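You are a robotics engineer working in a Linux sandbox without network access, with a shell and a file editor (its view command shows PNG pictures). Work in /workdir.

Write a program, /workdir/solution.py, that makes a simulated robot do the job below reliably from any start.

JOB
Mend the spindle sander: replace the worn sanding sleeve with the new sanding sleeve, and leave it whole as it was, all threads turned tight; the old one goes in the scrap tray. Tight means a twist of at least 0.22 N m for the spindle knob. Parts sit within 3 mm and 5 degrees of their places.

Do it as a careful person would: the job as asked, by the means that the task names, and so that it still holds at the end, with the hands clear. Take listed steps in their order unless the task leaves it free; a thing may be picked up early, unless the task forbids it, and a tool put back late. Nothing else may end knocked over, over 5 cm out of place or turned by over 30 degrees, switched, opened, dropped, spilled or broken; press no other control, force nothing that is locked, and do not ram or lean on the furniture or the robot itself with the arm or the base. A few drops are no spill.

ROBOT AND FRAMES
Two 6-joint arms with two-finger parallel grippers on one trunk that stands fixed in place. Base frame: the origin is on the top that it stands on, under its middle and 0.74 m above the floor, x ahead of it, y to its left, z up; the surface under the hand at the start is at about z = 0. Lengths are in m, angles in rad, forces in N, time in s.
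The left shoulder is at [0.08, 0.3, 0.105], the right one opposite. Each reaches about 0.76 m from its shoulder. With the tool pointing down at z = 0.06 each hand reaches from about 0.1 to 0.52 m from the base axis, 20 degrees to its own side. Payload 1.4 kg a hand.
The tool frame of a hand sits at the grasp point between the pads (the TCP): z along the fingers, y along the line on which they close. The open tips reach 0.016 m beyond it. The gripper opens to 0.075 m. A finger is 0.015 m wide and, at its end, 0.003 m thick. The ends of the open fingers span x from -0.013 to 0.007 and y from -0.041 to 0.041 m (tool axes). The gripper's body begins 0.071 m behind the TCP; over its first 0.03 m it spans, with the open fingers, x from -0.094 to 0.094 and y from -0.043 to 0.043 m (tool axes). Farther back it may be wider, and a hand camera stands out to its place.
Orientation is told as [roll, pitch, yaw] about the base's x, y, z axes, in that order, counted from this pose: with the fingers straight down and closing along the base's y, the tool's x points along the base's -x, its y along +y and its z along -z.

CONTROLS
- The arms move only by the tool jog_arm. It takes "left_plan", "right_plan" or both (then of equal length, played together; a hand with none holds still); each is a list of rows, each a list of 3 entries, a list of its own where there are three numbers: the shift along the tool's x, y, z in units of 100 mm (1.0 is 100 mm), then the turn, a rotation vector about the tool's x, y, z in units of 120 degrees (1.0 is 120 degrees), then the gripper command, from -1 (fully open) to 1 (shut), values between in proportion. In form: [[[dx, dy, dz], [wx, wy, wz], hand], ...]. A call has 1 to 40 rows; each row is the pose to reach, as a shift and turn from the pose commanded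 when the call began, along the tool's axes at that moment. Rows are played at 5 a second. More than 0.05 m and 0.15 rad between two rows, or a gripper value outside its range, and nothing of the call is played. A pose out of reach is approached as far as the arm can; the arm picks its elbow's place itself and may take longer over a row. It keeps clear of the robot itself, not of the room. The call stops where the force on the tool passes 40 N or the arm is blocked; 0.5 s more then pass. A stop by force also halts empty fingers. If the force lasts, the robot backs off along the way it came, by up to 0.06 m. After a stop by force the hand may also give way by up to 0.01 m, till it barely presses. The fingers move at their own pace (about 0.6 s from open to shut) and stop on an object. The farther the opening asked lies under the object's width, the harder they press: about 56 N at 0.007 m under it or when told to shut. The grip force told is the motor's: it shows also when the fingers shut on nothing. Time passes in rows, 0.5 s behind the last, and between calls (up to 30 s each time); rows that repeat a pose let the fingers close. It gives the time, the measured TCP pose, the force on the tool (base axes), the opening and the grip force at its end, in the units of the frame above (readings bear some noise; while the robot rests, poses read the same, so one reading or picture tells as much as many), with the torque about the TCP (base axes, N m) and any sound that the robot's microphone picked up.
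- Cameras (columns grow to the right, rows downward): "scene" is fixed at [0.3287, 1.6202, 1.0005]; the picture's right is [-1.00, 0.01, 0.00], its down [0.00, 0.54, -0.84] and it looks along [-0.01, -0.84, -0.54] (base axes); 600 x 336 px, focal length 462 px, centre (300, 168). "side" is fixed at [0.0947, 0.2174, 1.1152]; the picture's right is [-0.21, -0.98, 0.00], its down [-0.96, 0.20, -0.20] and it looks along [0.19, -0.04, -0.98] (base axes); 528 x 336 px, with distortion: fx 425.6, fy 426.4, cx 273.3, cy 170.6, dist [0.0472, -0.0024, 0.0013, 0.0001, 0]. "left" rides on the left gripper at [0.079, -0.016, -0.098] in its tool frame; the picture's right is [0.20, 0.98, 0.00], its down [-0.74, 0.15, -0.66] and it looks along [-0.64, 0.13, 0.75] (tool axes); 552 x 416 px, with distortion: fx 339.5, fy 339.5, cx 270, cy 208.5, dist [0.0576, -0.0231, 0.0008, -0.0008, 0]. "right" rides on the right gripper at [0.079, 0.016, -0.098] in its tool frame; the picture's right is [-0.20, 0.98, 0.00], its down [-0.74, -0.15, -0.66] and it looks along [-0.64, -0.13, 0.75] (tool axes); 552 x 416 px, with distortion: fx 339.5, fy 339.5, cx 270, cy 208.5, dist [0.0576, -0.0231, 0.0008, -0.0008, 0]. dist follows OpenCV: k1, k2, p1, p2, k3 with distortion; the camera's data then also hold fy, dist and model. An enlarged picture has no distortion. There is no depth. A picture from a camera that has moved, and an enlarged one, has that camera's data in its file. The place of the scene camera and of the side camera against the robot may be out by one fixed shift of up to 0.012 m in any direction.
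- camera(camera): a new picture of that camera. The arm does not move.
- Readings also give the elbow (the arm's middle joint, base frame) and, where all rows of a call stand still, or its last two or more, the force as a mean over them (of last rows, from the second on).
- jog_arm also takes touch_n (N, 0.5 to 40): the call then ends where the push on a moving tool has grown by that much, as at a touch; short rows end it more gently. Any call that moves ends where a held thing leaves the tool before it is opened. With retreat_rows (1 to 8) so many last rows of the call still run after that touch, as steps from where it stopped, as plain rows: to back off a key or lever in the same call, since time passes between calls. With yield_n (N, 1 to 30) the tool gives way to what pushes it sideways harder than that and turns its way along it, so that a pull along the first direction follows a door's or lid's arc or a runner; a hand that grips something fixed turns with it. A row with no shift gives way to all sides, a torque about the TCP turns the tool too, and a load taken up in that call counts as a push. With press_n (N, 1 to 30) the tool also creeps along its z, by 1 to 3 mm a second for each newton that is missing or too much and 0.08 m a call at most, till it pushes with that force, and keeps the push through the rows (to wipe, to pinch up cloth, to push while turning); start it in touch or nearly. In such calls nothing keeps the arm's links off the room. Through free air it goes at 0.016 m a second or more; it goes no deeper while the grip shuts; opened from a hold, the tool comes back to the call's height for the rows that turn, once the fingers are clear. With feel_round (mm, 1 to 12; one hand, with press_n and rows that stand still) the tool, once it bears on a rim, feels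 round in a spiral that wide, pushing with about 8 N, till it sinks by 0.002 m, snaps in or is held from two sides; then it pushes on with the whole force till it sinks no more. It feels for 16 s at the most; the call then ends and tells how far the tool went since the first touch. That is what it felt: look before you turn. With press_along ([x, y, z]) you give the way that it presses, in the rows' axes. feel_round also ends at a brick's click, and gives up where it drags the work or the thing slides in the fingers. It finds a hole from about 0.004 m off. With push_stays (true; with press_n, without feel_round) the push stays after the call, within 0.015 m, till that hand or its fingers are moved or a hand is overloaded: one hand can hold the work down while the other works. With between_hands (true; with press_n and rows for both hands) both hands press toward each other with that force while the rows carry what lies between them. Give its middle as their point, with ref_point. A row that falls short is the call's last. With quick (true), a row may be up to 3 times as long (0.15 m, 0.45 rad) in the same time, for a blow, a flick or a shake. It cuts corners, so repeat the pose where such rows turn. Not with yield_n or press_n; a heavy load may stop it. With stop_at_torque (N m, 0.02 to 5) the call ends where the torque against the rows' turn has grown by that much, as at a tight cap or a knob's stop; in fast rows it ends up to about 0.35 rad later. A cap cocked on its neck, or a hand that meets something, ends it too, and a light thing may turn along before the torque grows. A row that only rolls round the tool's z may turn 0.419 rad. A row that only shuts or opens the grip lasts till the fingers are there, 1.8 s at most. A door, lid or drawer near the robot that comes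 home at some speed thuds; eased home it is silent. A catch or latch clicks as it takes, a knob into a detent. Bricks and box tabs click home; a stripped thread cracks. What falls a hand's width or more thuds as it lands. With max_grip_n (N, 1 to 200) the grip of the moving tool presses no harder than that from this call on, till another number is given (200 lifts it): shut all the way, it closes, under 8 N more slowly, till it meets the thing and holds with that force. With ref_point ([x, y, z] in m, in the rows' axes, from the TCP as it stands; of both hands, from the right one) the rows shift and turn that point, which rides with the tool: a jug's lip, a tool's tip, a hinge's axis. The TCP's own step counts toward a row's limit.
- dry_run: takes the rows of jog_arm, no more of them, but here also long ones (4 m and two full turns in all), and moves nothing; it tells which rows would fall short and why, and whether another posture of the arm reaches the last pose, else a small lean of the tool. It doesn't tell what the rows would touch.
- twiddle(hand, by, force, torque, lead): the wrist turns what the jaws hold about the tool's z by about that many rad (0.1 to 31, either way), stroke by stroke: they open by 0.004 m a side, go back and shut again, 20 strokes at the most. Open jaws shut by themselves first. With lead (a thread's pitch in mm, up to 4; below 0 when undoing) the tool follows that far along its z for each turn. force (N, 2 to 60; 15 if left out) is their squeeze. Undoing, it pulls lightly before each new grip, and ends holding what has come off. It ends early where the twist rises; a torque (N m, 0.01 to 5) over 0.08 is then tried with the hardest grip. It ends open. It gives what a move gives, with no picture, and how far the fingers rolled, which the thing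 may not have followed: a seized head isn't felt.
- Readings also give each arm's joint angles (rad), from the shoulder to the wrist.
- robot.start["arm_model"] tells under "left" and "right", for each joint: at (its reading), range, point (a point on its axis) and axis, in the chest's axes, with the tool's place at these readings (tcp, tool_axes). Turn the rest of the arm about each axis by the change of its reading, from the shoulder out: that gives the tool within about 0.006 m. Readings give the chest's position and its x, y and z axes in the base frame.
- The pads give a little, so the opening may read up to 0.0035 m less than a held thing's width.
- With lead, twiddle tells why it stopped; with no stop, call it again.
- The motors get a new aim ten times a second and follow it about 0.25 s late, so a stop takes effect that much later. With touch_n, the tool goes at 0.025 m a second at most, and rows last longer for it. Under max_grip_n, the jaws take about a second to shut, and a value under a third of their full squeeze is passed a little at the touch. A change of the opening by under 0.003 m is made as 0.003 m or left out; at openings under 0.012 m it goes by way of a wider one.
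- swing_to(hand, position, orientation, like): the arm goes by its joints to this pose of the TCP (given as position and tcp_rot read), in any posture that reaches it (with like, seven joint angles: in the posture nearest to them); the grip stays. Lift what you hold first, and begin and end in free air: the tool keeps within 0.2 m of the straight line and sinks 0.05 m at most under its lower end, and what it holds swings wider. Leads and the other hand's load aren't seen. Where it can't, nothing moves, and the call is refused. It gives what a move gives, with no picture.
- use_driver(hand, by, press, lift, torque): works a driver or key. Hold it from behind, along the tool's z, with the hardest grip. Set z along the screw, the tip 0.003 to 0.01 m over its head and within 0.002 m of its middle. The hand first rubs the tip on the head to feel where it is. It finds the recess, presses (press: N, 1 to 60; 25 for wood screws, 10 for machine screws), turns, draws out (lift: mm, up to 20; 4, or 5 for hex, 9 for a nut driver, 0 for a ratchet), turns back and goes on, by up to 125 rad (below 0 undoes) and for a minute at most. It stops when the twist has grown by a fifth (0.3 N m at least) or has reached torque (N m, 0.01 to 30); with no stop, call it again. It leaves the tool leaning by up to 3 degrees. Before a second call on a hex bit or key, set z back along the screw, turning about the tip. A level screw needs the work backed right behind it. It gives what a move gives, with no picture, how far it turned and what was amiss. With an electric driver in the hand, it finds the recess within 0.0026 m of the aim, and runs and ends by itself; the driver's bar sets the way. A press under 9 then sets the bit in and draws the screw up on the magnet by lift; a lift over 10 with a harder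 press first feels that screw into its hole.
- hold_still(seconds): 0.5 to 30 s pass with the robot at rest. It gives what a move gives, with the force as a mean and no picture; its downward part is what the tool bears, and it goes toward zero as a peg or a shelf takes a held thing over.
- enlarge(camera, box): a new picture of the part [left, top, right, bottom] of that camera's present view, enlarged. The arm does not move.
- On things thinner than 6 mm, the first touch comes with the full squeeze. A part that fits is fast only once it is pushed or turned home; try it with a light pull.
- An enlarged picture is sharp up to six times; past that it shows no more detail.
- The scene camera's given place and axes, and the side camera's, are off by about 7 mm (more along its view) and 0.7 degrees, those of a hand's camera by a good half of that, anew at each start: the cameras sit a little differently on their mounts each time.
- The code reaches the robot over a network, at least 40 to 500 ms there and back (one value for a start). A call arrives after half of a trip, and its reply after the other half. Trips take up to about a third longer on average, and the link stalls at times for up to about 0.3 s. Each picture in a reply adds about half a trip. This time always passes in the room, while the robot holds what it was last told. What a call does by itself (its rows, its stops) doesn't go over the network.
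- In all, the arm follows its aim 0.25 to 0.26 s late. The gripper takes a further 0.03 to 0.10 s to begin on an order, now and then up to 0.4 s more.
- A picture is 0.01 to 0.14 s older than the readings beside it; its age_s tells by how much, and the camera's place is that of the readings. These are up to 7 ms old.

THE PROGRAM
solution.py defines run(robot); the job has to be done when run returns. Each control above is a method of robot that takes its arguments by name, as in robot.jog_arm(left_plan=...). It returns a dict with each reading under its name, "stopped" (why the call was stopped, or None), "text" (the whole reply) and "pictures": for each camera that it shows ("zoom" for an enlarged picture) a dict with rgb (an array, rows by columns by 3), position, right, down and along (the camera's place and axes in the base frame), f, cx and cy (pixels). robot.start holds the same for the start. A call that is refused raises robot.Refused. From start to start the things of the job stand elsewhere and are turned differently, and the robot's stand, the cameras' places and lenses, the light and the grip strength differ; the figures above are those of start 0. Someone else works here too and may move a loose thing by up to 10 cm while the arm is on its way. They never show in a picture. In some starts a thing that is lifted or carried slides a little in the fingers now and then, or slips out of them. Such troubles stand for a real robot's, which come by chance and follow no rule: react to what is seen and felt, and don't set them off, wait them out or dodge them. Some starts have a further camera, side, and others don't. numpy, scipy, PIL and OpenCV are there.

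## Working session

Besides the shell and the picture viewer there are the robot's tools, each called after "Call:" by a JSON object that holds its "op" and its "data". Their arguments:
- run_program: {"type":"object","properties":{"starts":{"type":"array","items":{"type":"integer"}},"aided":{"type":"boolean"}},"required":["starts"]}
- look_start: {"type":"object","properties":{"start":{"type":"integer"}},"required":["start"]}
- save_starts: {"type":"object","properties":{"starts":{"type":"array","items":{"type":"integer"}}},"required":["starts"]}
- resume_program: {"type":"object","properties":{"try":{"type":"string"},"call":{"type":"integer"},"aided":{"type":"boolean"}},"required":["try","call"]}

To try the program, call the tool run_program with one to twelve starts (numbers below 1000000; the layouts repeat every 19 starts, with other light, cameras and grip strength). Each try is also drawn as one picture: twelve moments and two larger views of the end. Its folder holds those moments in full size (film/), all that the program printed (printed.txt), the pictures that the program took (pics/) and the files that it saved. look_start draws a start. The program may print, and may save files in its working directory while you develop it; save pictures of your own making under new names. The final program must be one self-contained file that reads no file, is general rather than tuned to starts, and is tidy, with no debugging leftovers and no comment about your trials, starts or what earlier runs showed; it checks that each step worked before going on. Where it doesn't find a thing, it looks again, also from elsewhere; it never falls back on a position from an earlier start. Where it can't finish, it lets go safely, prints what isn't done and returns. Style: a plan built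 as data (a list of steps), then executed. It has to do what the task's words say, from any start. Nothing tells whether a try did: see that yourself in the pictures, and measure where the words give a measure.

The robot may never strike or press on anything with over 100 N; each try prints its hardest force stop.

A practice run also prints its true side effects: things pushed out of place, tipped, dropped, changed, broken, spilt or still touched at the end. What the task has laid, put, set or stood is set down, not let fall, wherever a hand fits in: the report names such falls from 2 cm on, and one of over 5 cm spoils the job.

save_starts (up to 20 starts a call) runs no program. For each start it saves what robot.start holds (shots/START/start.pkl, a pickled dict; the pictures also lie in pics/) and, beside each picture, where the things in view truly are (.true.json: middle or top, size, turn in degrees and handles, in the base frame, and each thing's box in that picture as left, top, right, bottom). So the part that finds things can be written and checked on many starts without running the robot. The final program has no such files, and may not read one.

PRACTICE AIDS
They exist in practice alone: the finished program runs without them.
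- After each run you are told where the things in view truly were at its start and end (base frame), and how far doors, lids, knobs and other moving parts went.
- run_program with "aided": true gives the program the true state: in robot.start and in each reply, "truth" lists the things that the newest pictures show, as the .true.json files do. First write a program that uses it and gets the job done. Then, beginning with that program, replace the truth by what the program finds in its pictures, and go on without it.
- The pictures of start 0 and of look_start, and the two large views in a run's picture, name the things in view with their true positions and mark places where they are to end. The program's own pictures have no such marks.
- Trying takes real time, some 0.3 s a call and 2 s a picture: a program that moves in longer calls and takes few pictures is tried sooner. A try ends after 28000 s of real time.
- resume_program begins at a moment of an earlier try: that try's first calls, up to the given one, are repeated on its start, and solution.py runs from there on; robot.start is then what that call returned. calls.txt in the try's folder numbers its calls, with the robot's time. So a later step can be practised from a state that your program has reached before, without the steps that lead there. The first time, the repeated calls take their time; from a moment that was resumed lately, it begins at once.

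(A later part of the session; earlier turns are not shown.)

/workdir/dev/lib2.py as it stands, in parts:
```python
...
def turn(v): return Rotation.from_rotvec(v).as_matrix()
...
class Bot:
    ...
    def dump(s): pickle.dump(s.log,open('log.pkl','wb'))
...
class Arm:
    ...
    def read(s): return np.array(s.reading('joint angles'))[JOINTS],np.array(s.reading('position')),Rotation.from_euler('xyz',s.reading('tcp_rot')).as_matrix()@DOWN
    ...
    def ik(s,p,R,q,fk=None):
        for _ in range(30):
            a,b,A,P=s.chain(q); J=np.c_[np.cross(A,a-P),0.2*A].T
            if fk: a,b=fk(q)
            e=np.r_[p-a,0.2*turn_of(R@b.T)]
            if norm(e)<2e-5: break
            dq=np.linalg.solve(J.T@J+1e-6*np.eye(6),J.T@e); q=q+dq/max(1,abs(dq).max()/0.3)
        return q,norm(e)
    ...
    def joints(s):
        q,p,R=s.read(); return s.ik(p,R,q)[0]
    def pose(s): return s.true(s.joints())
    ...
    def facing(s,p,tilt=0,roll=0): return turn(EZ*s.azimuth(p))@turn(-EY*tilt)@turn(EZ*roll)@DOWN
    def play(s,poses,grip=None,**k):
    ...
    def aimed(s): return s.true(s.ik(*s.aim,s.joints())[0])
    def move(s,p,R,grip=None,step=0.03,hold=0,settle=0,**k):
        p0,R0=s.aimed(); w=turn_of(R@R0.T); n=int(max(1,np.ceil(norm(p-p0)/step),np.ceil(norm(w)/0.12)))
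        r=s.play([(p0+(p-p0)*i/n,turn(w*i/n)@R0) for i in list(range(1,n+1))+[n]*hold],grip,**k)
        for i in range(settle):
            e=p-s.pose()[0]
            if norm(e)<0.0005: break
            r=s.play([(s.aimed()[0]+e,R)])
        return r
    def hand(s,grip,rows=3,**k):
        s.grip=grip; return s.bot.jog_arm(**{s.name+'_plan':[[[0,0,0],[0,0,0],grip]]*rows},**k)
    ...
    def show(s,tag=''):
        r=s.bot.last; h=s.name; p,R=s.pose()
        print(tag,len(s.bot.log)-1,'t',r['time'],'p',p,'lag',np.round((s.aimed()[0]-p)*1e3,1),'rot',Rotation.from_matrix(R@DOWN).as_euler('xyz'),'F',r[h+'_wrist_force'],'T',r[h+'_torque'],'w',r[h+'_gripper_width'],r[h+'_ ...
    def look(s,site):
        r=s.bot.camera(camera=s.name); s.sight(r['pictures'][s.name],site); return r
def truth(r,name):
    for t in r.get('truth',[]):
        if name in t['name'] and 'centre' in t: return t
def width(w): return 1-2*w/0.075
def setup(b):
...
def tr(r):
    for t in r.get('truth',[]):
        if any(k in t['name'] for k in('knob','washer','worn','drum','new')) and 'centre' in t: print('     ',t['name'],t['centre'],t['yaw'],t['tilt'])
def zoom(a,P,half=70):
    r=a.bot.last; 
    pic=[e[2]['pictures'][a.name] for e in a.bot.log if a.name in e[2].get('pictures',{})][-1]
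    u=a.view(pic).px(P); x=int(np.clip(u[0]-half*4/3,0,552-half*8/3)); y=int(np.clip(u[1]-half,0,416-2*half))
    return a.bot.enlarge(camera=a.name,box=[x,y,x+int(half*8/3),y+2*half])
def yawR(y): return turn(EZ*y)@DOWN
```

View /workdir/dev/v.png

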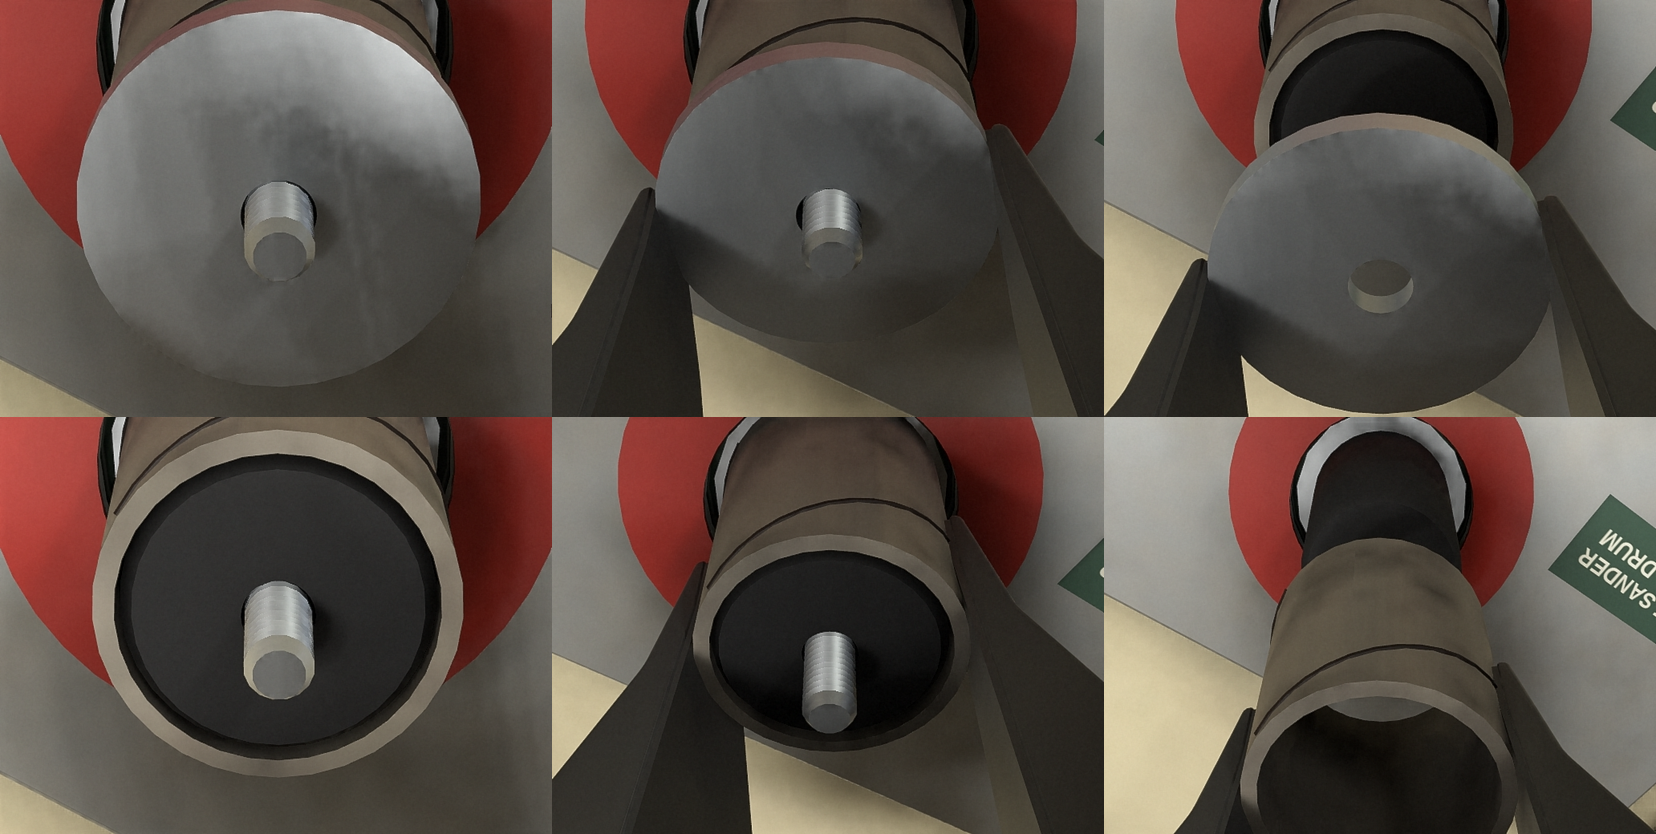

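```bash
cd /workdir/dev; tail -3 ../runs/012_start8/calls.txt; head -3 ../runs/012_start8/calls.txt; cat > e8.py <<'EOF'
def run(robot):
    b=Bot(robot,'012_start8',238)
    try:
        a,S,site,az,u=setup(b); a.show('resumed')
        R=yawR(np.pi/4)
        for off in ([0,0,0],[0.0015,0,0],[0,0.003,0],[-0.003,0,0],[0,-0.0045,0]):
            print('OFF',off)
            P=S+off
            a.move(P+0.105*EZ,R,step=0.01,settle=2); r=a.look(site); print(truth(r,'worn')); a.move(P+0.105*EZ,R,settle=2); a.show('above')
            for z in (0.095,0.09,0.08):
                a.move(P+z*EZ,R,step=0.003); a.show('down')
            r=b.camera(camera=a.name); tr(r)
        a.move(S+0.105*EZ,R,step=0.01,settle=2)
        a.move(S+0.042*EZ,R,step=0.005); a.show('home'); tr(a.look(site)); a.hand(width(0.065)); tr(a.look(site))
        a.move(S+0.11*EZ,R); 
        K=np.array([0.314,-0.151,0]); a.move(K+0.11*EZ,R); a.move(K+0.05*EZ,R); tr(a.look(site)); a.move(K+0.04*EZ,R,settle=2)
        a.move(K+0.026*EZ,R,step=0.003); a.show('touch'); tr(a.look(site))
        a.hand(1,max_grip_n=15); a.show('grip'); tr(a.look(site)); zoom(a,K+0.016*EZ)
        a.move(K+0.10*EZ,R,step=0.01); a.show('up'); a.move(S+0.10*EZ,R,step=0.01,settle=2); tr(a.look(site)); zoom(a,S+0.08*EZ)
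    finally: b.dump()
EOF
cat lib2.py e8.py > ../solution.py
```

```text
236 332.1 s jog_arm
237 332.2 s camera
238 332.5 s enlarge
1 0.8 s jog_arm
2 3.3 s jog_arm
3 3.5 s camera
```

Call:
{"op": "resume_program", "data": {"try": "012_start8", "call": 238, "aided": true}}

```text
start 8: the program ran to its end; ended at 413 s after 80 calls; force stops 0; side effects: none; picture: runs/013_start8/film.png
truly, at the start (base frame, m): new sanding sleeve middle [0.231, -0.229, 0.025], turned 23.0 degrees; spindle washer middle [0.27, -0.035, 0.061], turned -90.0 degrees; spindle knob middle [0.27, -0.035, 0.077], turned -90.0 degrees; worn sanding sleeve middle [0.27, -0.035, 0.033], turned -90.0 degrees; scrap tray top [0.368, 0.218, 0.004], turned -84.0 degrees; wide sanding sleeve middle [0.36, -0.375, 0.025], turned -90.0 degrees; scrap tray middle [0.368, 0.218, 0.02], turned -84.0 degrees; maple shelf bracket middle [0.698, 0.383, 0.01], turned -82.0 degrees; cherry shelf bracket middle [0.694, -0.465, 0.01], turned -104.0 degrees; spindle sander leaflet middle [0.675, 0.019, 0.133], turned -86.0 degrees
truly, at the end (base frame, m): sanding drum middle [0.269, -0.035, 0.033], turned -90.0 degrees; new sanding sleeve middle [0.231, -0.229, 0.025], turned 23.0 degrees; spindle washer middle [0.307, -0.136, 0.016], turned -88.0 degrees; spindle knob middle [0.232, -0.135, 0.028], turned -89.0 degrees; worn sanding sleeve middle [0.27, -0.034, 0.033], turned -90.0 degrees; scrap tray top [0.368, 0.218, 0.004], turned -84.0 degrees; scrap tray middle [0.368, 0.218, 0.02], turned -84.0 degrees; maple shelf bracket middle [0.698, 0.383, 0.01], turned -82.0 degrees; wide sanding sleeve middle [0.36, -0.375, 0.025], turned -90.0 degrees; spindle sander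 leaflet middle [0.675, 0.019, 0.133], turned -86.0 degrees
0.0 1
home 297 t 389.4 p [ 0.2702 -0.0338  0.0486] lag [-0.2 -1.2 -6.6] rot [ 0.014  -0.0097  0.7855] F [0.4, 1.9, 3.1] T [0.05, -0.03, 0.0] w 0.0416 14.0 None []
  sight 155 off [-0.0609 -0.9331  0.3929] [0.0111 0.0059 0.1497]
      sanding drum [0.269, -0.035, 0.033] -90.0 0
      new sanding sleeve [0.231, -0.229, 0.025] 23.0 0
      spindle washer [0.305, -0.135, 0.016] -90.0 0
      spindle knob [0.232, -0.135, 0.028] -89.0 0
      worn sanding sleeve [0.27, -0.035, 0.034] -90.0 1
  sight 145 off [ 0.3165  0.0209 -0.2099] [-0.002   0.0199 -0.0284]
      sanding drum [0.269, -0.035, 0.033] -90.0 0
      new sanding sleeve [0.231, -0.229, 0.025] 23.0 0
      spindle washer [0.305, -0.135, 0.016] -90.0 0
      spindle knob [0.232, -0.135, 0.028] -89.0 0
      worn sanding sleeve [0.27, -0.034, 0.033] -90.0 0
no sight 68
      sanding drum [0.269, -0.035, 0.033] -90.0 0
      new sanding sleeve [0.231, -0.229, 0.025] 23.0 0
      spindle washer [0.305, -0.135, 0.016] -90.0 0
      spindle knob [0.232, -0.135, 0.028] -89.0 0
      worn sanding sleeve [0.27, -0.034, 0.033] -90.0 0
touch 308 t 399.6 p [ 0.3154 -0.1503  0.0312] lag [-1.4 -0.7 -5.2] rot [ 0.0015 -0.0038  0.7853] F [-0.1, 0.2, 2.7] T [0.03, 0.06, 0.0] w 0.0653 0.1 None []
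no sight 62
      sanding drum [0.269, -0.035, 0.033] -90.0 0
      new sanding sleeve [0.231, -0.229, 0.025] 23.0 0
      spindle washer [0.305, -0.135, 0.016] -90.0 0
      spindle knob [0.232, -0.135, 0.028] -89.0 0
      worn sanding sleeve [0.27, -0.034, 0.033] -90.0 0
grip 310 t 404.8 p [ 0.3156 -0.1502  0.0314] lag [-1.6 -0.8 -5.4] rot [ 0.003  -0.0069  0.7903] F [0.5, 0.1, 2.7] T [-0.03, 0.06, -0.01] w 0.0 43.2 None []
  sight 95 off [-2.1499 -1.4398  1.4129] [ 0.1951  0.1653 -0.24  ]
      sanding drum [0.269, -0.035, 0.033] -90.0 0
      new sanding sleeve [0.231, -0.229, 0.025] 23.0 0
      spindle washer [0.307, -0.136, 0.016] -88.0 0
      spindle knob [0.232, -0.135, 0.028] -89.0 0
      worn sanding sleeve [0.27, -0.034, 0.033] -90.0 0
up 313 t 407.5 p [ 0.3154 -0.152   0.0984] lag [-1.4  1.   1.6] rot [0.01   0.0035 0.787 ] F [-0.5, -0.2, -0.3] T [0.01, -0.01, -0.04] w 0.0 42.8 None []
  sight 191 off [ 3.2965  1.4653 -1.6047] [-0.281  -0.1895  0.023 ]
      sanding drum [0.269, -0.035, 0.033] -90.0 0
      new sanding sleeve [0.231, -0.229, 0.025] 23.0 0
      spindle washer [0.307, -0.136, 0.016] -88.0 0
      spindle knob [0.232, -0.135, 0.028] -89.0 0
      worn sanding sleeve [0.27, -0.034, 0.033] -90.0 0
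```

```bash
cd /workdir/dev; grep -vE "new sand|drum|sight|knob|washer \[" ../runs/013_start8/printed.txt | cut -c1-210 | head -50
```

```text
mount 97 [ 0.0786  0.0171 -0.1036]
resumed 238 t 332.1 p [ 0.2707 -0.0346  0.1288] lag [-1.6  0.4  1. ] rot [ 0.0009 -0.0006  0.7867] F [0.1, 1.1, 0.8] T [-0.01, -0.03, -0.04] w 0.0416 11.6 None []
OFF [0, 0, 0]
{'name': 'worn sanding sleeve', 'centre': [0.271, -0.036, 0.089], 'size': [0.044, 0.044, 0.051], 'yaw': -90.0, 'tilt': 0, 'foot_top_z': [0.063, 0.114]}
above 245 t 340.3 p [ 0.2703 -0.0347  0.1063] lag [-2.2  0.6 -2.8] rot [ 0.0073 -0.0041  0.7891] F [0.2, -0.4, 0.0] T [0.02, 0.01, 0.04] w 0.0416 13.6 None []
down 246 t 341.6 p [ 0.2704 -0.0353  0.0985] lag [-0.4  0.3 -3.5] rot [ 0.0095 -0.0003  0.7881] F [0.4, 1.0, 0.1] T [-0.03, 0.01, 0.0] w 0.0416 13.6 None []
down 247 t 342.6 p [ 0.2702 -0.0351  0.091 ] lag [-0.2  0.1 -0.9] rot [ 0.0105 -0.0004  0.7881] F [1.2, 1.8, 1.3] T [-0.04, 0.03, -0.01] w 0.0416 13.7 None []
down 248 t 344.1 p [ 0.2711 -0.0345  0.0844] lag [-1.1 -0.5 -4.4] rot [ 0.0101 -0.0053  0.7881] F [0.0, 0.3, 0.4] T [-0.01, 0.05, 0.01] w 0.0416 13.7 None []
      worn sanding sleeve [0.27, -0.035, 0.068] -90.0 0
OFF [0.0015, 0, 0]
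{'name': 'worn sanding sleeve', 'centre': [0.271, -0.035, 0.089], 'size': [0.044, 0.044, 0.051], 'yaw': -90.0, 'tilt': 0, 'foot_top_z': [0.063, 0.114]}
above 256 t 350.0 p [ 0.2711 -0.0347  0.1052] lag [ 0.1  0.1 -3.4] rot [ 0.0117 -0.0048  0.788 ] F [0.1, 1.0, 1.0] T [0.04, 0.0, 0.02] w 0.0416 13.8 None []
down 257 t 351.3 p [ 0.2723 -0.0343  0.1004] lag [-0.8 -0.7 -5.4] rot [ 0.0105 -0.0076  0.7869] F [1.2, 1.5, 3.4] T [-0.02, 0.02, -0.01] w 0.0416 13.9 None []
down 258 t 352.3 p [ 0.2727 -0.034   0.0998] lag [-1.2 -1.  -9.8] rot [ 0.0121 -0.0118  0.7869] F [2.9, 3.4, 6.5] T [0.01, 0.09, -0.01] w 0.0416 13.6 None []
down 259 t 353.8 p [ 0.2728 -0.0339  0.0988] lag [ -1.3  -1.1 -18.8] rot [ 0.0143 -0.0359  0.7857] F [1.1, 1.0, 9.0] T [0.01, 0.08, -0.08] w 0.0416 13.4 None []
      worn sanding sleeve [0.273, -0.034, 0.083] -90.0 2
OFF [0, 0.003, 0]
{'name': 'worn sanding sleeve', 'centre': [0.27, -0.032, 0.089], 'size': [0.044, 0.044, 0.051], 'yaw': -90.0, 'tilt': 3, 'foot_top_z': [0.062, 0.116]}
above 267 t 359.9 p [ 0.2696 -0.0322  0.1035] lag [-0.9  0.7 -2.9] rot [ 0.0111 -0.0023  0.7867] F [1.7, 0.5, 0.2] T [0.03, 0.05, 0.01] w 0.0416 13.4 None []
down 268 t 361.0 p [ 0.271  -0.0321  0.1001] lag [-1.   0.1 -5.1] rot [ 0.0109 -0.0052  0.7837] F [1.4, 1.9, 3.4] T [0.0, -0.07, -0.02] w 0.0416 13.6 None []
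down 269 t 362.1 p [ 0.2712 -0.0325  0.0996] lag [-1.2  0.5 -9.6] rot [ 0.0076 -0.009   0.7847] F [2.5, 4.2, 7.7] T [-0.05, -0.11, 0.01] w 0.0416 13.6 None []
down 270 t 363.6 p [ 0.2708 -0.0328  0.0989] lag [ -0.8   0.8 -18.9] rot [ 0.01   -0.0301  0.7845] F [0.4, 1.5, 9.0] T [-0.06, -0.16, 0.0] w 0.0416 13.6 None []
      worn sanding sleeve [0.27, -0.033, 0.084] -90.0 2
OFF [-0.003, 0, 0]
{'name': 'worn sanding sleeve', 'centre': [0.266, -0.036, 0.088], 'size': [0.044, 0.044, 0.051], 'yaw': -90.0, 'tilt': 3, 'foot_top_z': [0.061, 0.115]}
above 278 t 369.5 p [ 0.2675 -0.0355  0.103 ] lag [-1.8  0.6 -1.7] rot [ 0.0043 -0.002   0.7857] F [1.9, 0.9, 0.6] T [-0.04, 0.01, -0.01] w 0.0416 13.8 None []
down 279 t 370.7 p [ 0.2683 -0.0347  0.1003] lag [-1.3 -0.3 -5.3] rot [ 0.0058 -0.009   0.7846] F [1.8, 2.4, 2.6] T [0.03, -0.06, 0.0] w 0.0416 13.8 None []
down 280 t 371.8 p [ 0.2683 -0.0351  0.0998] lag [-1.3  0.1 -9.8] rot [ 0.0052 -0.016   0.7856] F [2.2, 1.6, 6.0] T [0.09, -0.13, 0.0] w 0.0416 13.7 None []
down 281 t 373.2 p [ 0.2674 -0.0368  0.0984] lag [ -0.4   1.7 -18.4] rot [ 0.0056 -0.0231  0.7855] F [0.5, 0.8, 9.4] T [0.0, -0.17, 0.01] w 0.0416 13.6 None []
      worn sanding sleeve [0.266, -0.036, 0.083] -90.0 1
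OFF [0, -0.0045, 0]
{'name': 'worn sanding sleeve', 'centre': [0.27, -0.038, 0.088], 'size': [0.044, 0.044, 0.051], 'yaw': -90.0, 'tilt': 0, 'foot_top_z': [0.063, 0.114]}
above 289 t 379.3 p [ 0.2702 -0.0395  0.1053] lag [-1.4  0.1 -2.9] rot [ 0.007  -0.0044  0.7875] F [0.7, 1.6, 0.2] T [-0.04, -0.02, 0.03] w 0.0416 13.8 None []
down 290 t 380.5 p [ 0.2703 -0.0399  0.0994] lag [-0.3  0.4 -4.4] rot [ 0.0069 -0.0044  0.7875] F [1.3, 1.8, 3.0] T [-0.01, 0.0, 0.02] w 0.0416 13.6 None []
down 291 t 381.6 p [ 0.2703 -0.04    0.0989] lag [-0.3  0.5 -8.9] rot [ 0.0071 -0.0024  0.7865] F [3.3, 3.9, 6.9] T [0.09, -0.02, -0.03] w 0.0416 13.5 None []
down 292 t 383.0 p [ 0.2693 -0.0404  0.0981] lag [  0.7   0.9 -18.1] rot [ 0.0124 -0.0239  0.7873] F [2.4, 3.0, 9.1] T [0.1, 0.07, -0.02] w 0.0416 13.8 None []
      worn sanding sleeve [0.27, -0.041, 0.083] -90.0 1
home 297 t 389.4 p [ 0.2702 -0.0338  0.0486] lag [-0.2 -1.2 -6.6] rot [ 0.014  -0.0097  0.7855] F [0.4, 1.9, 3.1] T [0.05, -0.03, 0.0] w 0.0416 14.0 None []
      worn sanding sleeve [0.27, -0.035, 0.034] -90.0 1
      worn sanding sleeve [0.27, -0.034, 0.033] -90.0 0
      worn sanding sleeve [0.27, -0.034, 0.033] -90.0 0
touch 308 t 399.6 p [ 0.3154 -0.1503  0.0312] lag [-1.4 -0.7 -5.2] rot [ 0.0015 -0.0038  0.7853] F [-0.1, 0.2, 2.7] T [0.03, 0.06, 0.0] w 0.0653 0.1 None []
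      worn sanding sleeve [0.27, -0.034, 0.033] -90.0 0
grip 310 t 404.8 p [ 0.3156 -0.1502  0.0314] lag [-1.6 -0.8 -5.4] rot [ 0.003  -0.0069  0.7903] F [0.5, 0.1, 2.7] T [-0.03, 0.06, -0.01] w 0.0 43.2 None []
      worn sanding sleeve [0.27, -0.034, 0.033] -90.0 0
up 313 t 407.5 p [ 0.3154 -0.152   0.0984] lag [-1.4  1.   1.6] rot [0.01   0.0035 0.787 ] F [-0.5, -0.2, -0.3] T [0.01, -0.01, -0.04] w 0.0 42.8 None []
      worn sanding sleeve [0.27, -0.034, 0.033] -90.0 0
```

```bash
cd /workdir/dev; sed -n 296,306p ../runs/013_start8/calls.txt; cat > e9.py <<'EOF'
def wiggle(a,P,R,z,rad,turns=2,n=12,**k):
    t=np.arange(1,turns*n+1)/n
    return a.play([(P+[rad*min(1,x/turns*1.3)*np.cos(2*np.pi*x),rad*min(1,x/turns*1.3)*np.sin(2*np.pi*x),z],R) for x in t]+[(P+z*EZ,R)]*2,**k)
def run(robot):
    b=Bot(robot,'013_start8',301)
    try:
        a,S,site,az,u=setup(b); a.show('resumed')
        R=yawR(np.pi/4)
        r=a.look(site); K=np.array(truth(r,'washer')['centre'])*[1,1,0]
        a.move(K+0.11*EZ,R); a.move(K+0.05*EZ,R); tr(a.look(site)); a.move(K+0.04*EZ,R,settle=2)
        a.move(K+0.026*EZ,R,step=0.003); a.show('touch'); tr(a.look(site))
        a.hand(1,max_grip_n=20); a.show('grip'); tr(a.look(site)); zoom(a,K+0.016*EZ)
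        a.move(K+0.10*EZ,R,step=0.01); a.show('up'); a.move(S+0.10*EZ,R,step=0.01,settle=2); r=a.look(site); tr(r); zoom(a,S+0.08*EZ)
        d=a.pose()[0]-truth(r,'washer')['centre']; print('d',d)
        for off in ([0.002,0,0],[0,0.003,0],[-0.003,0,0],[0,0,0]):
            print('OFF',off)
            P=S+off+d
            a.move(P+0.08*EZ,R,step=0.01,settle=2); r=a.look(site); print(truth(r,'washer')); a.move(P+0.08*EZ,R,settle=1); a.show('above')
            a.move(P+0.068*EZ,R,step=0.003); a.show('down'); r=b.camera(camera=a.name); print(truth(r,'washer'))
            wiggle(a,P,R,0.068,0.005); a.show('wiggled')
            r=b.camera(camera=a.name); print(truth(r,'washer'))
        a.move(P+0.057*EZ,R,step=0.003); a.show('home'); tr(a.look(site)); a.hand(width(0.065)); tr(a.look(site))
        a.move(S+0.12*EZ,R)
        r=a.look(site); K=np.array(truth(r,'knob')['centre'])*[1,1,0]
        a.move(K+0.12*EZ,R); a.move(K+0.06*EZ,R); tr(a.look(site)); a.move(K+0.036*EZ,R,settle=2); a.hand(1,max_grip_n=25); a.show('grip'); tr(a.look(site))
        a.move(K+0.11*EZ,R,step=0.01); R=yawR(3*np.pi/4); a.move(S+0.11*EZ,R,step=0.01,settle=2); r=a.look(site); tr(r)
        d=a.pose()[0]-truth(r,'knob')['centre']; print('d',d)
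        for off in ([0.002,0,0],[0,0.003,0],[0,0,0]):
            print('OFF',off)
            P=S+off+d
            a.move(P+0.094*EZ,R,step=0.01,settle=2); r=a.look(site); print(truth(r,'knob')); a.move(P+0.094*EZ,R,settle=1); a.show('above')
            a.move(P+0.081*EZ,R,step=0.003); a.show('down'); r=b.camera(camera=a.name); print(truth(r,'knob'))
            wiggle(a,P,R,0.081,0.005); a.show('wiggled')
            r=b.camera(camera=a.name); print(truth(r,'knob'))
    finally: b.dump()
EOF
cat lib2.py e9.py > ../solution.py
```

```text
296 386.2 s jog_arm
297 389.4 s jog_arm
298 389.6 s camera
299 391.1 s jog_arm
300 391.2 s camera
301 392.6 s jog_arm
302 394.3 s jog_arm
303 395.3 s jog_arm
304 395.5 s camera
305 396.4 s jog_arm
306 397.3 s jog_arm
```

Call:
{"op": "resume_program", "data": {"try": "013_start8", "call": 301, "aided": true}}

```text
start 8: the program ran to its end; ended at 522 s after 105 calls; force stops 0; side effects: ss knob is still touched; picture: runs/014_start8/film.png
truly, at the start (base frame, m): new sanding sleeve middle [0.231, -0.229, 0.025], turned 23.0 degrees; spindle washer middle [0.27, -0.035, 0.061], turned -90.0 degrees; spindle knob middle [0.27, -0.035, 0.077], turned -90.0 degrees; worn sanding sleeve middle [0.27, -0.035, 0.033], turned -90.0 degrees; scrap tray top [0.368, 0.218, 0.004], turned -84.0 degrees; wide sanding sleeve middle [0.36, -0.375, 0.025], turned -90.0 degrees; scrap tray middle [0.368, 0.218, 0.02], turned -84.0 degrees; maple shelf bracket middle [0.698, 0.383, 0.01], turned -82.0 degrees; cherry shelf bracket middle [0.694, -0.465, 0.01], turned -104.0 degrees; spindle sander leaflet middle [0.675, 0.019, 0.133], turned -86.0 degrees
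truly, at the end (base frame, m): sanding drum middle [0.269, -0.035, 0.033], turned -90.0 degrees; new sanding sleeve middle [0.231, -0.229, 0.025], turned 23.0 degrees; spindle washer middle [0.271, -0.035, 0.061], turned -90.0 degrees; spindle knob middle [0.27, -0.035, 0.084], turned 1.0 degrees; worn sanding sleeve middle [0.27, -0.034, 0.033], turned -90.0 degrees; scrap tray top [0.368, 0.218, 0.004], turned -84.0 degrees; scrap tray middle [0.368, 0.218, 0.02], turned -84.0 degrees; maple shelf bracket middle [0.698, 0.383, 0.01], turned -82.0 degrees; wide sanding sleeve middle [0.36, -0.375, 0.025], turned -90.0 degrees; spindle sander leaflet middle [0.675, 0.019, 0.133], turned -86.0 degrees
-5.8] rot [-0.0061 -0.0035  2.3626] F [1.2, 1.0, 3.3] T [-0.03, 0.03, -0.01] w 0.0314 21.5 None []
{'name': 'spindle knob', 'centre': [0.273, -0.034, 0.087], 'size': [0.04, 0.04, 0.028], 'yaw': 1.0, 'tilt': 1, 'foot_top_z': [0.073, 0.101]}
wiggled 386 t 496.7 p [ 0.2728 -0.0345  0.0944] lag [-2.5  1.  -5.7] rot [-0.0094 -0.0072  2.3578] F [0.6, 0.4, 2.3] T [0.03, 0.07, 0.0] w 0.0314 21.2 None []
{'name': 'spindle knob', 'centre': [0.275, -0.036, 0.087], 'size': [0.04, 0.04, 0.028], 'yaw': 0.0, 'tilt': 1, 'foot_top_z': [0.072, 0.101]}
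OFF [0, 0.003, 0]
  sight 128 off [-0.1255  0.0611  0.0716] [-0.1003 -0.0053 -0.0146]
{'name': 'spindle knob', 'centre': [0.27, -0.031, 0.094], 'size': [0.04, 0.04, 0.028], 'yaw': 0.0, 'tilt': 1, 'foot_top_z': [0.08, 0.109]}
above 392 t 500.8 p [ 0.2687 -0.0308  0.1025] lag [-1.1  0.9 -1.4] rot [-0.0007 -0.0031  2.3603] F [-0.3, -0.5, -0.6] T [0.01, 0.0, 0.01] w 0.0314 21.3 None []
down 393 t 502.5 p [ 0.2691 -0.0312  0.0946] lag [-0.8  0.7 -5.8] rot [-0.0007 -0.0031  2.3593] F [1.0, 2.3, 3.8] T [0.04, 0.06, 0.01] w 0.0314 22.5 None []
{'name': 'spindle knob', 'centre': [0.27, -0.032, 0.087], 'size': [0.04, 0.04, 0.028], 'yaw': 1.0, 'tilt': 1, 'foot_top_z': [0.073, 0.101]}
wiggled 395 t 508.6 p [ 0.2721 -0.0317  0.0947] lag [-3.9  1.2 -5.9] rot [-0.0096 -0.0001  2.3593] F [1.4, 0.6, 2.5] T [-0.01, 0.06, 0.03] w 0.0314 21.9 None []
{'name': 'spindle knob', 'centre': [0.274, -0.033, 0.087], 'size': [0.04, 0.04, 0.028], 'yaw': 0.0, 'tilt': 1, 'foot_top_z': [0.072, 0.101]}
OFF [0, 0, 0]
  sight 129 off [0.1475 0.2223 0.0444] [ 0.0275 -0.1201 -0.0089]
{'name': 'spindle knob', 'centre': [0.27, -0.034, 0.095], 'size': [0.04, 0.04, 0.028], 'yaw': 0.0, 'tilt': 0, 'foot_top_z': [0.08, 0.109]}
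above 402 t 513.6 p [ 0.2688 -0.0348  0.1014] lag [-1.6  1.5 -0. ] rot [ 0.0024 -0.0001  2.359 ] F [0.1, 1.6, 0.1] T [-0.04, -0.01, 0.01] w 0.0314 21.5 None []
down 403 t 515.2 p [ 0.2697 -0.0342  0.0919] lag [-1.5  0.7 -3.1] rot [-0.0009 -0.0038  2.3592] F [0.7, 0.7, 0.9] T [-0.03, 0.01, -0.04] w 0.0314 22.1 None []
{'name': 'spindle knob', 'centre': [0.27, -0.035, 0.084], 'size': [0.04, 0.04, 0.028], 'yaw': 1.0, 'tilt': 0, 'foot_top_z': [0.07, 0.098]}
wiggled 405 t 521.3 p [ 0.269  -0.034   0.0916] lag [-0.8  0.5 -2.8] rot [-0.0015 -0.0105  2.3636] F [-0.5, 0.4, 2.4] T [0.14, 0.03, 0.04] w 0.0314 22.1 None []
{'name': 'spindle knob', 'centre': [0.27, -0.035, 0.084], 'size': [0.04, 0.04, 0.028], 'yaw': 1.0, 'tilt': 0, 'foot_top_z': [0.07, 0.098]}
```

```bash
cd /workdir/dev; grep -vE "new sand|drum|sight|worn" ../runs/014_start8/printed.txt | awk '/^ /{if($0==last[$2])next; last[$2]=$0} {print}' | sed "s/'size': \[[^]]*\], //" | cut -c1-200 | head -64
```

```text
mount 97 [ 0.0786  0.0171 -0.1036]
resumed 301 t 392.6 p [ 0.27   -0.0355  0.11  ] lag [-0.   0.6 -0. ] rot [0.0118 0.0096 0.7898] F [-0.6, -0.7, -1.3] T [0.08, 0.02, 0.03] w 0.0653 0.1 None []
      spindle washer [0.305, -0.135, 0.016] -90.0 0
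      spindle knob [0.232, -0.135, 0.028] -89.0 0
touch 309 t 403.7 p [ 0.3067 -0.1339  0.0297] lag [-1.7 -1.1 -3.7] rot [ 0.0042 -0.0054  0.7901] F [-0.1, -0.6, 0.4] T [-0.02, 0.02, -0.03] w 0.0653 0.1 None []
grip 311 t 406.6 p [ 0.3065 -0.1348  0.0278] lag [-1.5 -0.3 -1.8] rot [ 0.0041 -0.0054  0.7901] F [-0.4, 1.2, 1.1] T [0.01, -0.01, 0.01] w 0.0449 16.4 None []
up 314 t 409.2 p [ 0.3066 -0.136   0.0982] lag [-1.6  1.   1.8] rot [0.0055 0.0014 0.7881] F [-0.4, -0.4, -2.0] T [-0.01, -0.03, -0.01] w 0.0449 16.4 None []
      spindle washer [0.271, -0.034, 0.088] -90.0 0
d [-0.0006 -0.0016  0.0126]
OFF [0.002, 0, 0]
{'name': 'spindle washer', 'centre': [0.272, -0.036, 0.078], 'yaw': -90.0, 'tilt': 1, 'foot_top_z': [0.076, 0.081]}
above 325 t 418.8 p [ 0.2716 -0.037   0.0925] lag [-1.1  0.9  0.4] rot [0.0025 0.0008 0.7901] F [-1.8, -1.1, -1.4] T [0.03, 0.0, -0.03] w 0.0449 16.5 None []
down 326 t 420.4 p [ 0.2726 -0.0364  0.0871] lag [-1.3 -0.2 -6.6] rot [ 0.0041 -0.0043  0.787 ] F [1.1, 2.9, 2.9] T [-0.02, -0.07, -0.01] w 0.0449 16.1 None []
{'name': 'spindle washer', 'centre': [0.272, -0.035, 0.075], 'yaw': -90.0, 'tilt': 0, 'foot_top_z': [0.073, 0.077]}
wiggled 328 t 426.5 p [ 0.2727 -0.0375  0.0872] lag [-1.4  0.9 -6.6] rot [ 0.0109 -0.0029  0.789 ] F [1.4, 1.3, 3.0] T [0.03, 0.04, -0.04] w 0.0449 16.9 None []
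{'name': 'spindle washer', 'centre': [0.274, -0.037, 0.075], 'yaw': -90.0, 'tilt': 1, 'foot_top_z': [0.073, 0.077]}
OFF [0, 0.003, 0]
{'name': 'spindle washer', 'centre': [0.271, -0.033, 0.08], 'yaw': -90.0, 'tilt': 0, 'foot_top_z': [0.078, 0.082]}
above 335 t 431.4 p [ 0.27   -0.0331  0.0933] lag [-1.7 -0.6 -1.7] rot [ 0.0107 -0.0032  0.7878] F [3.8, 4.3, 1.4] T [-0.01, 0.03, 0.03] w 0.0449 16.1 None []
down 336 t 432.8 p [ 0.2713 -0.034   0.0873] lag [-2.   0.4 -6.8] rot [ 0.0115 -0.0043  0.7858] F [1.5, 1.5, 4.3] T [0.06, -0.03, -0.02] w 0.0449 16.5 None []
{'name': 'spindle washer', 'centre': [0.271, -0.032, 0.075], 'yaw': -90.0, 'tilt': 0, 'foot_top_z': [0.073, 0.077]}
wiggled 338 t 439.0 p [ 0.2708 -0.0341  0.0875] lag [-1.4  0.5 -6.9] rot [ 0.0102 -0.0063  0.7897] F [1.1, 1.0, 2.5] T [-0.02, 0.02, 0.03] w 0.0449 15.9 None []
{'name': 'spindle washer', 'centre': [0.271, -0.033, 0.075], 'yaw': -90.0, 'tilt': 0, 'foot_top_z': [0.073, 0.077]}
OFF [-0.003, 0, 0]
{'name': 'spindle washer', 'centre': [0.267, -0.034, 0.08], 'yaw': -90.0, 'tilt': 1, 'foot_top_z': [0.078, 0.083]}
above 345 t 443.9 p [ 0.2665 -0.0368  0.093 ] lag [-1.1  0.1  0.3] rot [0.0081 0.0028 0.7882] F [1.1, 1.0, -0.9] T [0.02, 0.06, 0.0] w 0.0449 16.4 None []
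down 346 t 445.6 p [ 0.2669 -0.037   0.0873] lag [-0.6  0.4 -6.7] rot [ 0.0096 -0.0023  0.7872] F [0.4, 2.0, 2.5] T [0.02, -0.09, -0.02] w 0.0449 16.3 None []
{'name': 'spindle washer', 'centre': [0.267, -0.035, 0.075], 'yaw': -90.0, 'tilt': 0, 'foot_top_z': [0.073, 0.077]}
wiggled 348 t 451.7 p [ 0.267  -0.0378  0.0872] lag [-0.6  1.2 -6.6] rot [ 0.0123 -0.0027  0.7912] F [1.1, 0.9, 2.4] T [0.03, 0.05, 0.04] w 0.0449 16.7 None []
{'name': 'spindle washer', 'centre': [0.268, -0.037, 0.075], 'yaw': -90.0, 'tilt': 0, 'foot_top_z': [0.073, 0.077]}
OFF [0, 0, 0]
{'name': 'spindle washer', 'centre': [0.27, -0.035, 0.081], 'yaw': -90.0, 'tilt': 0, 'foot_top_z': [0.079, 0.083]}
above 355 t 456.9 p [ 0.2698 -0.0364  0.0935] lag [-0.7 -0.3 -2.3] rot [ 0.0136 -0.0019  0.7881] F [2.2, 2.1, 1.8] T [0.0, 0.07, -0.07] w 0.0449 16.7 None []
down 356 t 458.4 p [ 0.2701 -0.0361  0.0837] lag [-0.8 -0.5 -3.1] rot [ 0.0135 -0.0019  0.7901] F [2.5, 2.5, 0.4] T [-0.03, 0.05, -0.02] w 0.0449 16.8 None []
{'name': 'spindle washer', 'centre': [0.27, -0.035, 0.07], 'yaw': -90.0, 'tilt': 1, 'foot_top_z': [0.068, 0.072]}
wiggled 358 t 464.4 p [ 0.2699 -0.0363  0.0811] lag [-0.6 -0.4 -0.5] rot [0.0182 0.0087 0.7902] F [1.0, 0.9, 0.2] T [0.01, 0.04, 0.0] w 0.0449 16.9 None []
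{'name': 'spindle washer', 'centre': [0.271, -0.035, 0.068], 'yaw': -90.0, 'tilt': 1, 'foot_top_z': [0.066, 0.071]}
home 360 t 466.1 p [ 0.27   -0.0362  0.0735] lag [-0.7 -0.4 -3.9] rot [ 0.0167 -0.0001  0.7881] F [1.1, 1.4, 2.4] T [-0.03, -0.01, 0.03] w 0.0449 16.1 None []
      spindle washer [0.271, -0.035, 0.061] -90.0 1
      spindle washer [0.271, -0.035, 0.061] -90.0 0
grip 372 t 477.5 p [ 0.2334 -0.134   0.0361] lag [-0.8  0.9 -0. ] rot [ 0.0079 -0.0011  0.7904] F [0.4, 0.7, -0.1] T [0.01, 0.0, 0.02] w 0.0314 22.0 None []
      spindle knob [0.232, -0.136, 0.028] -90.0 0
      spindle knob [0.273, -0.036, 0.101] 0.0 0
d [-0.0018  0.0015  0.0078]
OFF [0.002, 0, 0]
{'name': 'spindle knob', 'centre': [0.272, -0.035, 0.094], 'yaw': 1.0, 'tilt': 1, 'foot_top_z': [0.08, 0.108]}
above 383 t 489.0 p [ 0.2712 -0.0336  0.1024] lag [-2.4  0.9 -1.4] rot [-0.0019 -0.0019  2.3624] F [-0.5, -1.8, -0.6] T [0.0, 0.0, 0.0] w 0.0314 22.3 None []
down 384 t 490.6 p [ 0.2719 -0.0338  0.0946] lag [-1.7  0.3 -5.8] rot [-0.0061 -0.0035  2.3626] F [1.2, 1.0, 3.3] T [-0.03, 0.03, -0.01] w 0.0314 21.5 None []
{'name': 'spindle knob', 'centre': [0.273, -0.034, 0.087], 'yaw': 1.0, 'tilt': 1, 'foot_top_z': [0.073, 0.101]}
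wiggled 386 t 496.7 p [ 0.2728 -0.0345  0.0944] lag [-2.5  1.  -5.7] rot [-0.0094 -0.0072  2.3578] F [0.6, 0.4, 2.3] T [0.03, 0.07, 0.0] w 0.0314 21.2 None []
{'name': 'spindle knob', 'centre': [0.275, -0.036, 0.087], 'yaw': 0.0, 'tilt': 1, 'foot_top_z': [0.072, 0.101]}
OFF [0, 0.003, 0]
{'name': 'spindle knob', 'centre': [0.27, -0.031, 0.094], 'yaw': 0.0, 'tilt': 1, 'foot_top_z': [0.08, 0.109]}
above 392 t 500.8 p [ 0.2687 -0.0308  0.1025] lag [-1.1  0.9 -1.4] rot [-0.0007 -0.0031  2.3603] F [-0.3, -0.5, -0.6] T [0.01, 0.0, 0.01] w 0.0314 21.3 None []
down 393 t 502.5 p [ 0.2691 -0.0312  0.0946] lag [-0.8  0.7 -5.8] rot [-0.0007 -0.0031  2.3593] F [1.0, 2.3, 3.8] T [0.04, 0.06, 0.01] w 0.0314 22.5 None []
{'name': 'spindle knob', 'centre': [0.27, -0.032, 0.087], 'yaw': 1.0, 'tilt': 1, 'foot_top_z': [0.073, 0.101]}
wiggled 395 t 508.6 p [ 0.2721 -0.0317  0.0947] lag [-3.9  1.2 -5.9] rot [-0.0096 -0.0001  2.3593] F [1.4, 0.6, 2.5] T [-0.01, 0.06, 0.03] w 0.0314 21.9 None []
{'name': 'spindle knob', 'centre': [0.274, -0.033, 0.087], 'yaw': 0.0, 'tilt': 1, 'foot_top_z': [0.072, 0.101]}
OFF [0, 0, 0]
{'name': 'spindle knob', 'centre': [0.27, -0.034, 0.095], 'yaw': 0.0, 'tilt': 0, 'foot_top_z': [0.08, 0.109]}
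above 402 t 513.6 p [ 0.2688 -0.0348  0.1014] lag [-1.6  1.5 -0. ] rot [ 0.0024 -0.0001  2.359 ] F [0.1, 1.6, 0.1] T [-0.04, -0.01, 0.01] w 0.0314 21.5 None []
down 403 t 515.2 p [ 0.2697 -0.0342  0.0919] lag [-1.5  0.7 -3.1] rot [-0.0009 -0.0038  2.3592] F [0.7, 0.7, 0.9] T [-0.03, 0.01, -0.04] w 0.0314 22.1 None []
{'name': 'spindle knob', 'centre': [0.27, -0.035, 0.084], 'yaw': 1.0, 'tilt': 0, 'foot_top_z': [0.07, 0.098]}
wiggled 405 t 521.3 p [ 0.269  -0.034   0.0916] lag [-0.8  0.5 -2.8] rot [-0.0015 -0.0105  2.3636] F [-0.5, 0.4, 2.4] T [0.14, 0.03, 0.04] w 0.0314 22.1 None []
```

```bash
cd /workdir/dev; cat > db.py <<'EOF'
import sys,pickle,numpy as np
from lib2 import *
class B: pass
for run,h in (('014_start8','right'),('004_start6','right'),('004_start7','left'),('004_start7','right')):
    L=pickle.load(open(f'/workdir/runs/{run}/log.pkl','rb'))
    b=B(); b.last=L[0][2]; a=Arm(b,h,b.last); aim=a.aim; qc0=a.joints(); q0=qc0; D=[]
    for j,(n,k,r) in enumerate(L[1:]):
        if 'left_position' in r: b.last=r
        if n=='swing_to' and k['hand']==h: aim=a.read()[1:]; qc0=q0=a.joints()
        if n=='jog_arm' and h+'_plan' in k:
            row=k[h+'_plan'][-1]; p,R=aim; aim=(p+R@np.array(row[0])/10,R@turn(np.array(row[1])*2.0944))
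            if r['stopped']: aim=a.read()[1:]
            q=a.joints(); qc,e=a.ik(*aim,q)
            if r[h+'_gripper_force']<1 and 'out of reach' not in r['text']: D.append(np.r_[qc-qc0,q-q0,qc-q])
            qc0,q0=qc,q
    D=np.array(D)*1e3; print(run,h,len(D))
    for j in range(6):
        up=D[:,6+j]>3; dn=D[:,6+j]<-3; st=abs(D[:,6+j])<0.4
        f=lambda m: '%6.1f %6.1f %6.1f (%d)'%(*np.percentile(D[m,12+j],[15,50,85]),m.sum()) if m.sum() else ''
        print('  j',j,'up',f(up),' down',f(dn),' stuck',f(st))
EOF
python db.py
```

```text
014_start8 right 104
  j 0 up   -0.8    1.7    3.8 (14)  down   -1.9    0.8    2.7 (28)  stuck   -1.9    1.3    2.5 (13)
  j 1 up   -1.6    1.1    5.9 (18)  down   -8.4   -5.0   -1.2 (40)  stuck   -5.3   -0.9    0.1 (5)
  j 2 up   -1.6    2.9    9.7 (50)  down   -5.1    0.4    6.4 (25)  stuck   -4.2    2.1    6.8 (9)
  j 3 up   -6.3    1.3    3.3 (31)  down   -7.6   -3.4    2.0 (53)  stuck  -14.7  -14.7   -3.6 (3)
  j 4 up   -1.8    0.9    5.0 (19)  down   -0.7    1.0    4.2 (14)  stuck   -0.6    3.3    5.4 (28)
  j 5 up   -0.4    2.3    6.4 (39)  down   -6.5   -2.7    6.2 (18)  stuck   -3.3    0.2    7.1 (13)
004_start6 right 40
  j 0 up    1.0    3.0    6.1 (14)  down   -5.4   -1.4    5.9 (13)  stuck   -2.0    0.9    2.7 (4)
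  j 1 up    0.3    3.0    6.9 (17)  down   -8.4   -4.2    1.6 (16)  stuck   -1.7   -1.7   -1.7 (1)
  j 2 up    0.2    4.0   13.8 (19)  down   -4.5   -1.3   30.9 (18)  stuck 
  j 3 up  -38.9   -3.2    2.0 (16)  down   -2.6   -0.3    5.3 (15)  stuck  -31.2   -2.9   -1.2 (3)
  j 4 up   -1.2    0.2    1.5 (9)  down   -1.6    0.2    2.5 (6)  stuck   -4.3   -2.2    1.3 (10)
  j 5 up   -4.0   -0.4    3.9 (13)  down   -3.6   -0.9    1.8 (14)  stuck   -3.1    1.3    2.8 (3)
004_start7 left 39
  j 0 up   -5.1    1.8    6.2 (14)  down   -5.5   -3.5    0.4 (14)  stuck   -2.7   -0.4    0.9 (3)
  j 1 up  -26.4    1.1    4.1 (16)  down  -30.2   -4.3   -0.2 (15)  stuck 
  j 2 up    0.3    5.8   84.0 (18)  down   -4.9   -1.1  145.1 (18)  stuck 
  j 3 up  -86.7   -0.2    3.6 (12)  down  -68.3   -0.7   37.7 (16)  stuck  -82.8  -47.6  -12.4 (2)
  j 4 up   -0.9    1.5    4.0 (8)  down   -1.5    0.1    3.9 (9)  stuck   -3.3   -0.3    4.2 (7)
  j 5 up   -0.9    1.3    6.9 (13)  down   -7.4   -4.6   -0.9 (13)  stuck  -13.0   -4.9    1.0 (4)
004_start7 right 0Traceback (most recent call last):
  File "/workdir/dev/db.py", line 18, in <module>
    up=D[:,6+j]>3; dn=D[:,6+j]<-3; st=abs(D[:,6+j])<0.4
       ~^^^^^^^
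IndexError: too many indices for array: array is 1-dimensional, but 2 were indexed
```

```bash
cd /workdir/dev; cat > e10.py <<'EOF'
def run(robot):
    b=Bot(robot,'010_start8',11)
    try:
        a,S,site,az,u=setup(b); a.show('resumed')
        R=a.facing(S); v=np.cross(EZ,u); B=np.c_[u,v,EZ]
        def lag(tag):
            q=a.joints(); qc=a.ik(*a.aim,q)[0]
            print(tag,'t',b.last['time'],'pos',np.round((a.pose()[0]-S)@B*1e3,1),'aim',np.round((a.aimed()[0]-S)@B*1e3,1),'qlag',np.round((qc-q)*1e3,1))
        P=S+0.115*EZ
        for d in (0.02*v,-0.02*v,0.02*u,0.02*EZ):
            a.move(P+d,R); a.move(P,R); lag('arrive')
            for i in range(2): a.hand(-1,3); lag(' hold rows')
            b.hold_still(seconds=3); lag(' hold_still')
        for d in (0.02*v,-0.02*v,0.02*u,0.02*EZ):
            a.move(P+d,R); a.move(P,R,step=0.002); lag('slow arrive')
        for d in (v,u,EZ):
            for i in list(range(1,7))+list(range(5,-3,-1)):
                a.move(P+d*0.0005*i,R); lag('step')
            a.move(P,R)
        for d in (0.02*v,-0.02*v,0.02*u,0.02*EZ):
            a.move(P+d,R); a.move(P,R)
            a.play([(P+(u+v+EZ)*s*0.004*0.75**i,R) for i in range(8) for s in [(-1)**i]*2]+[(P,R)]); lag('dither')
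    finally: b.dump()
EOF
cat lib2.py e10.py > ../solution.py
```

```text
(no output)
```

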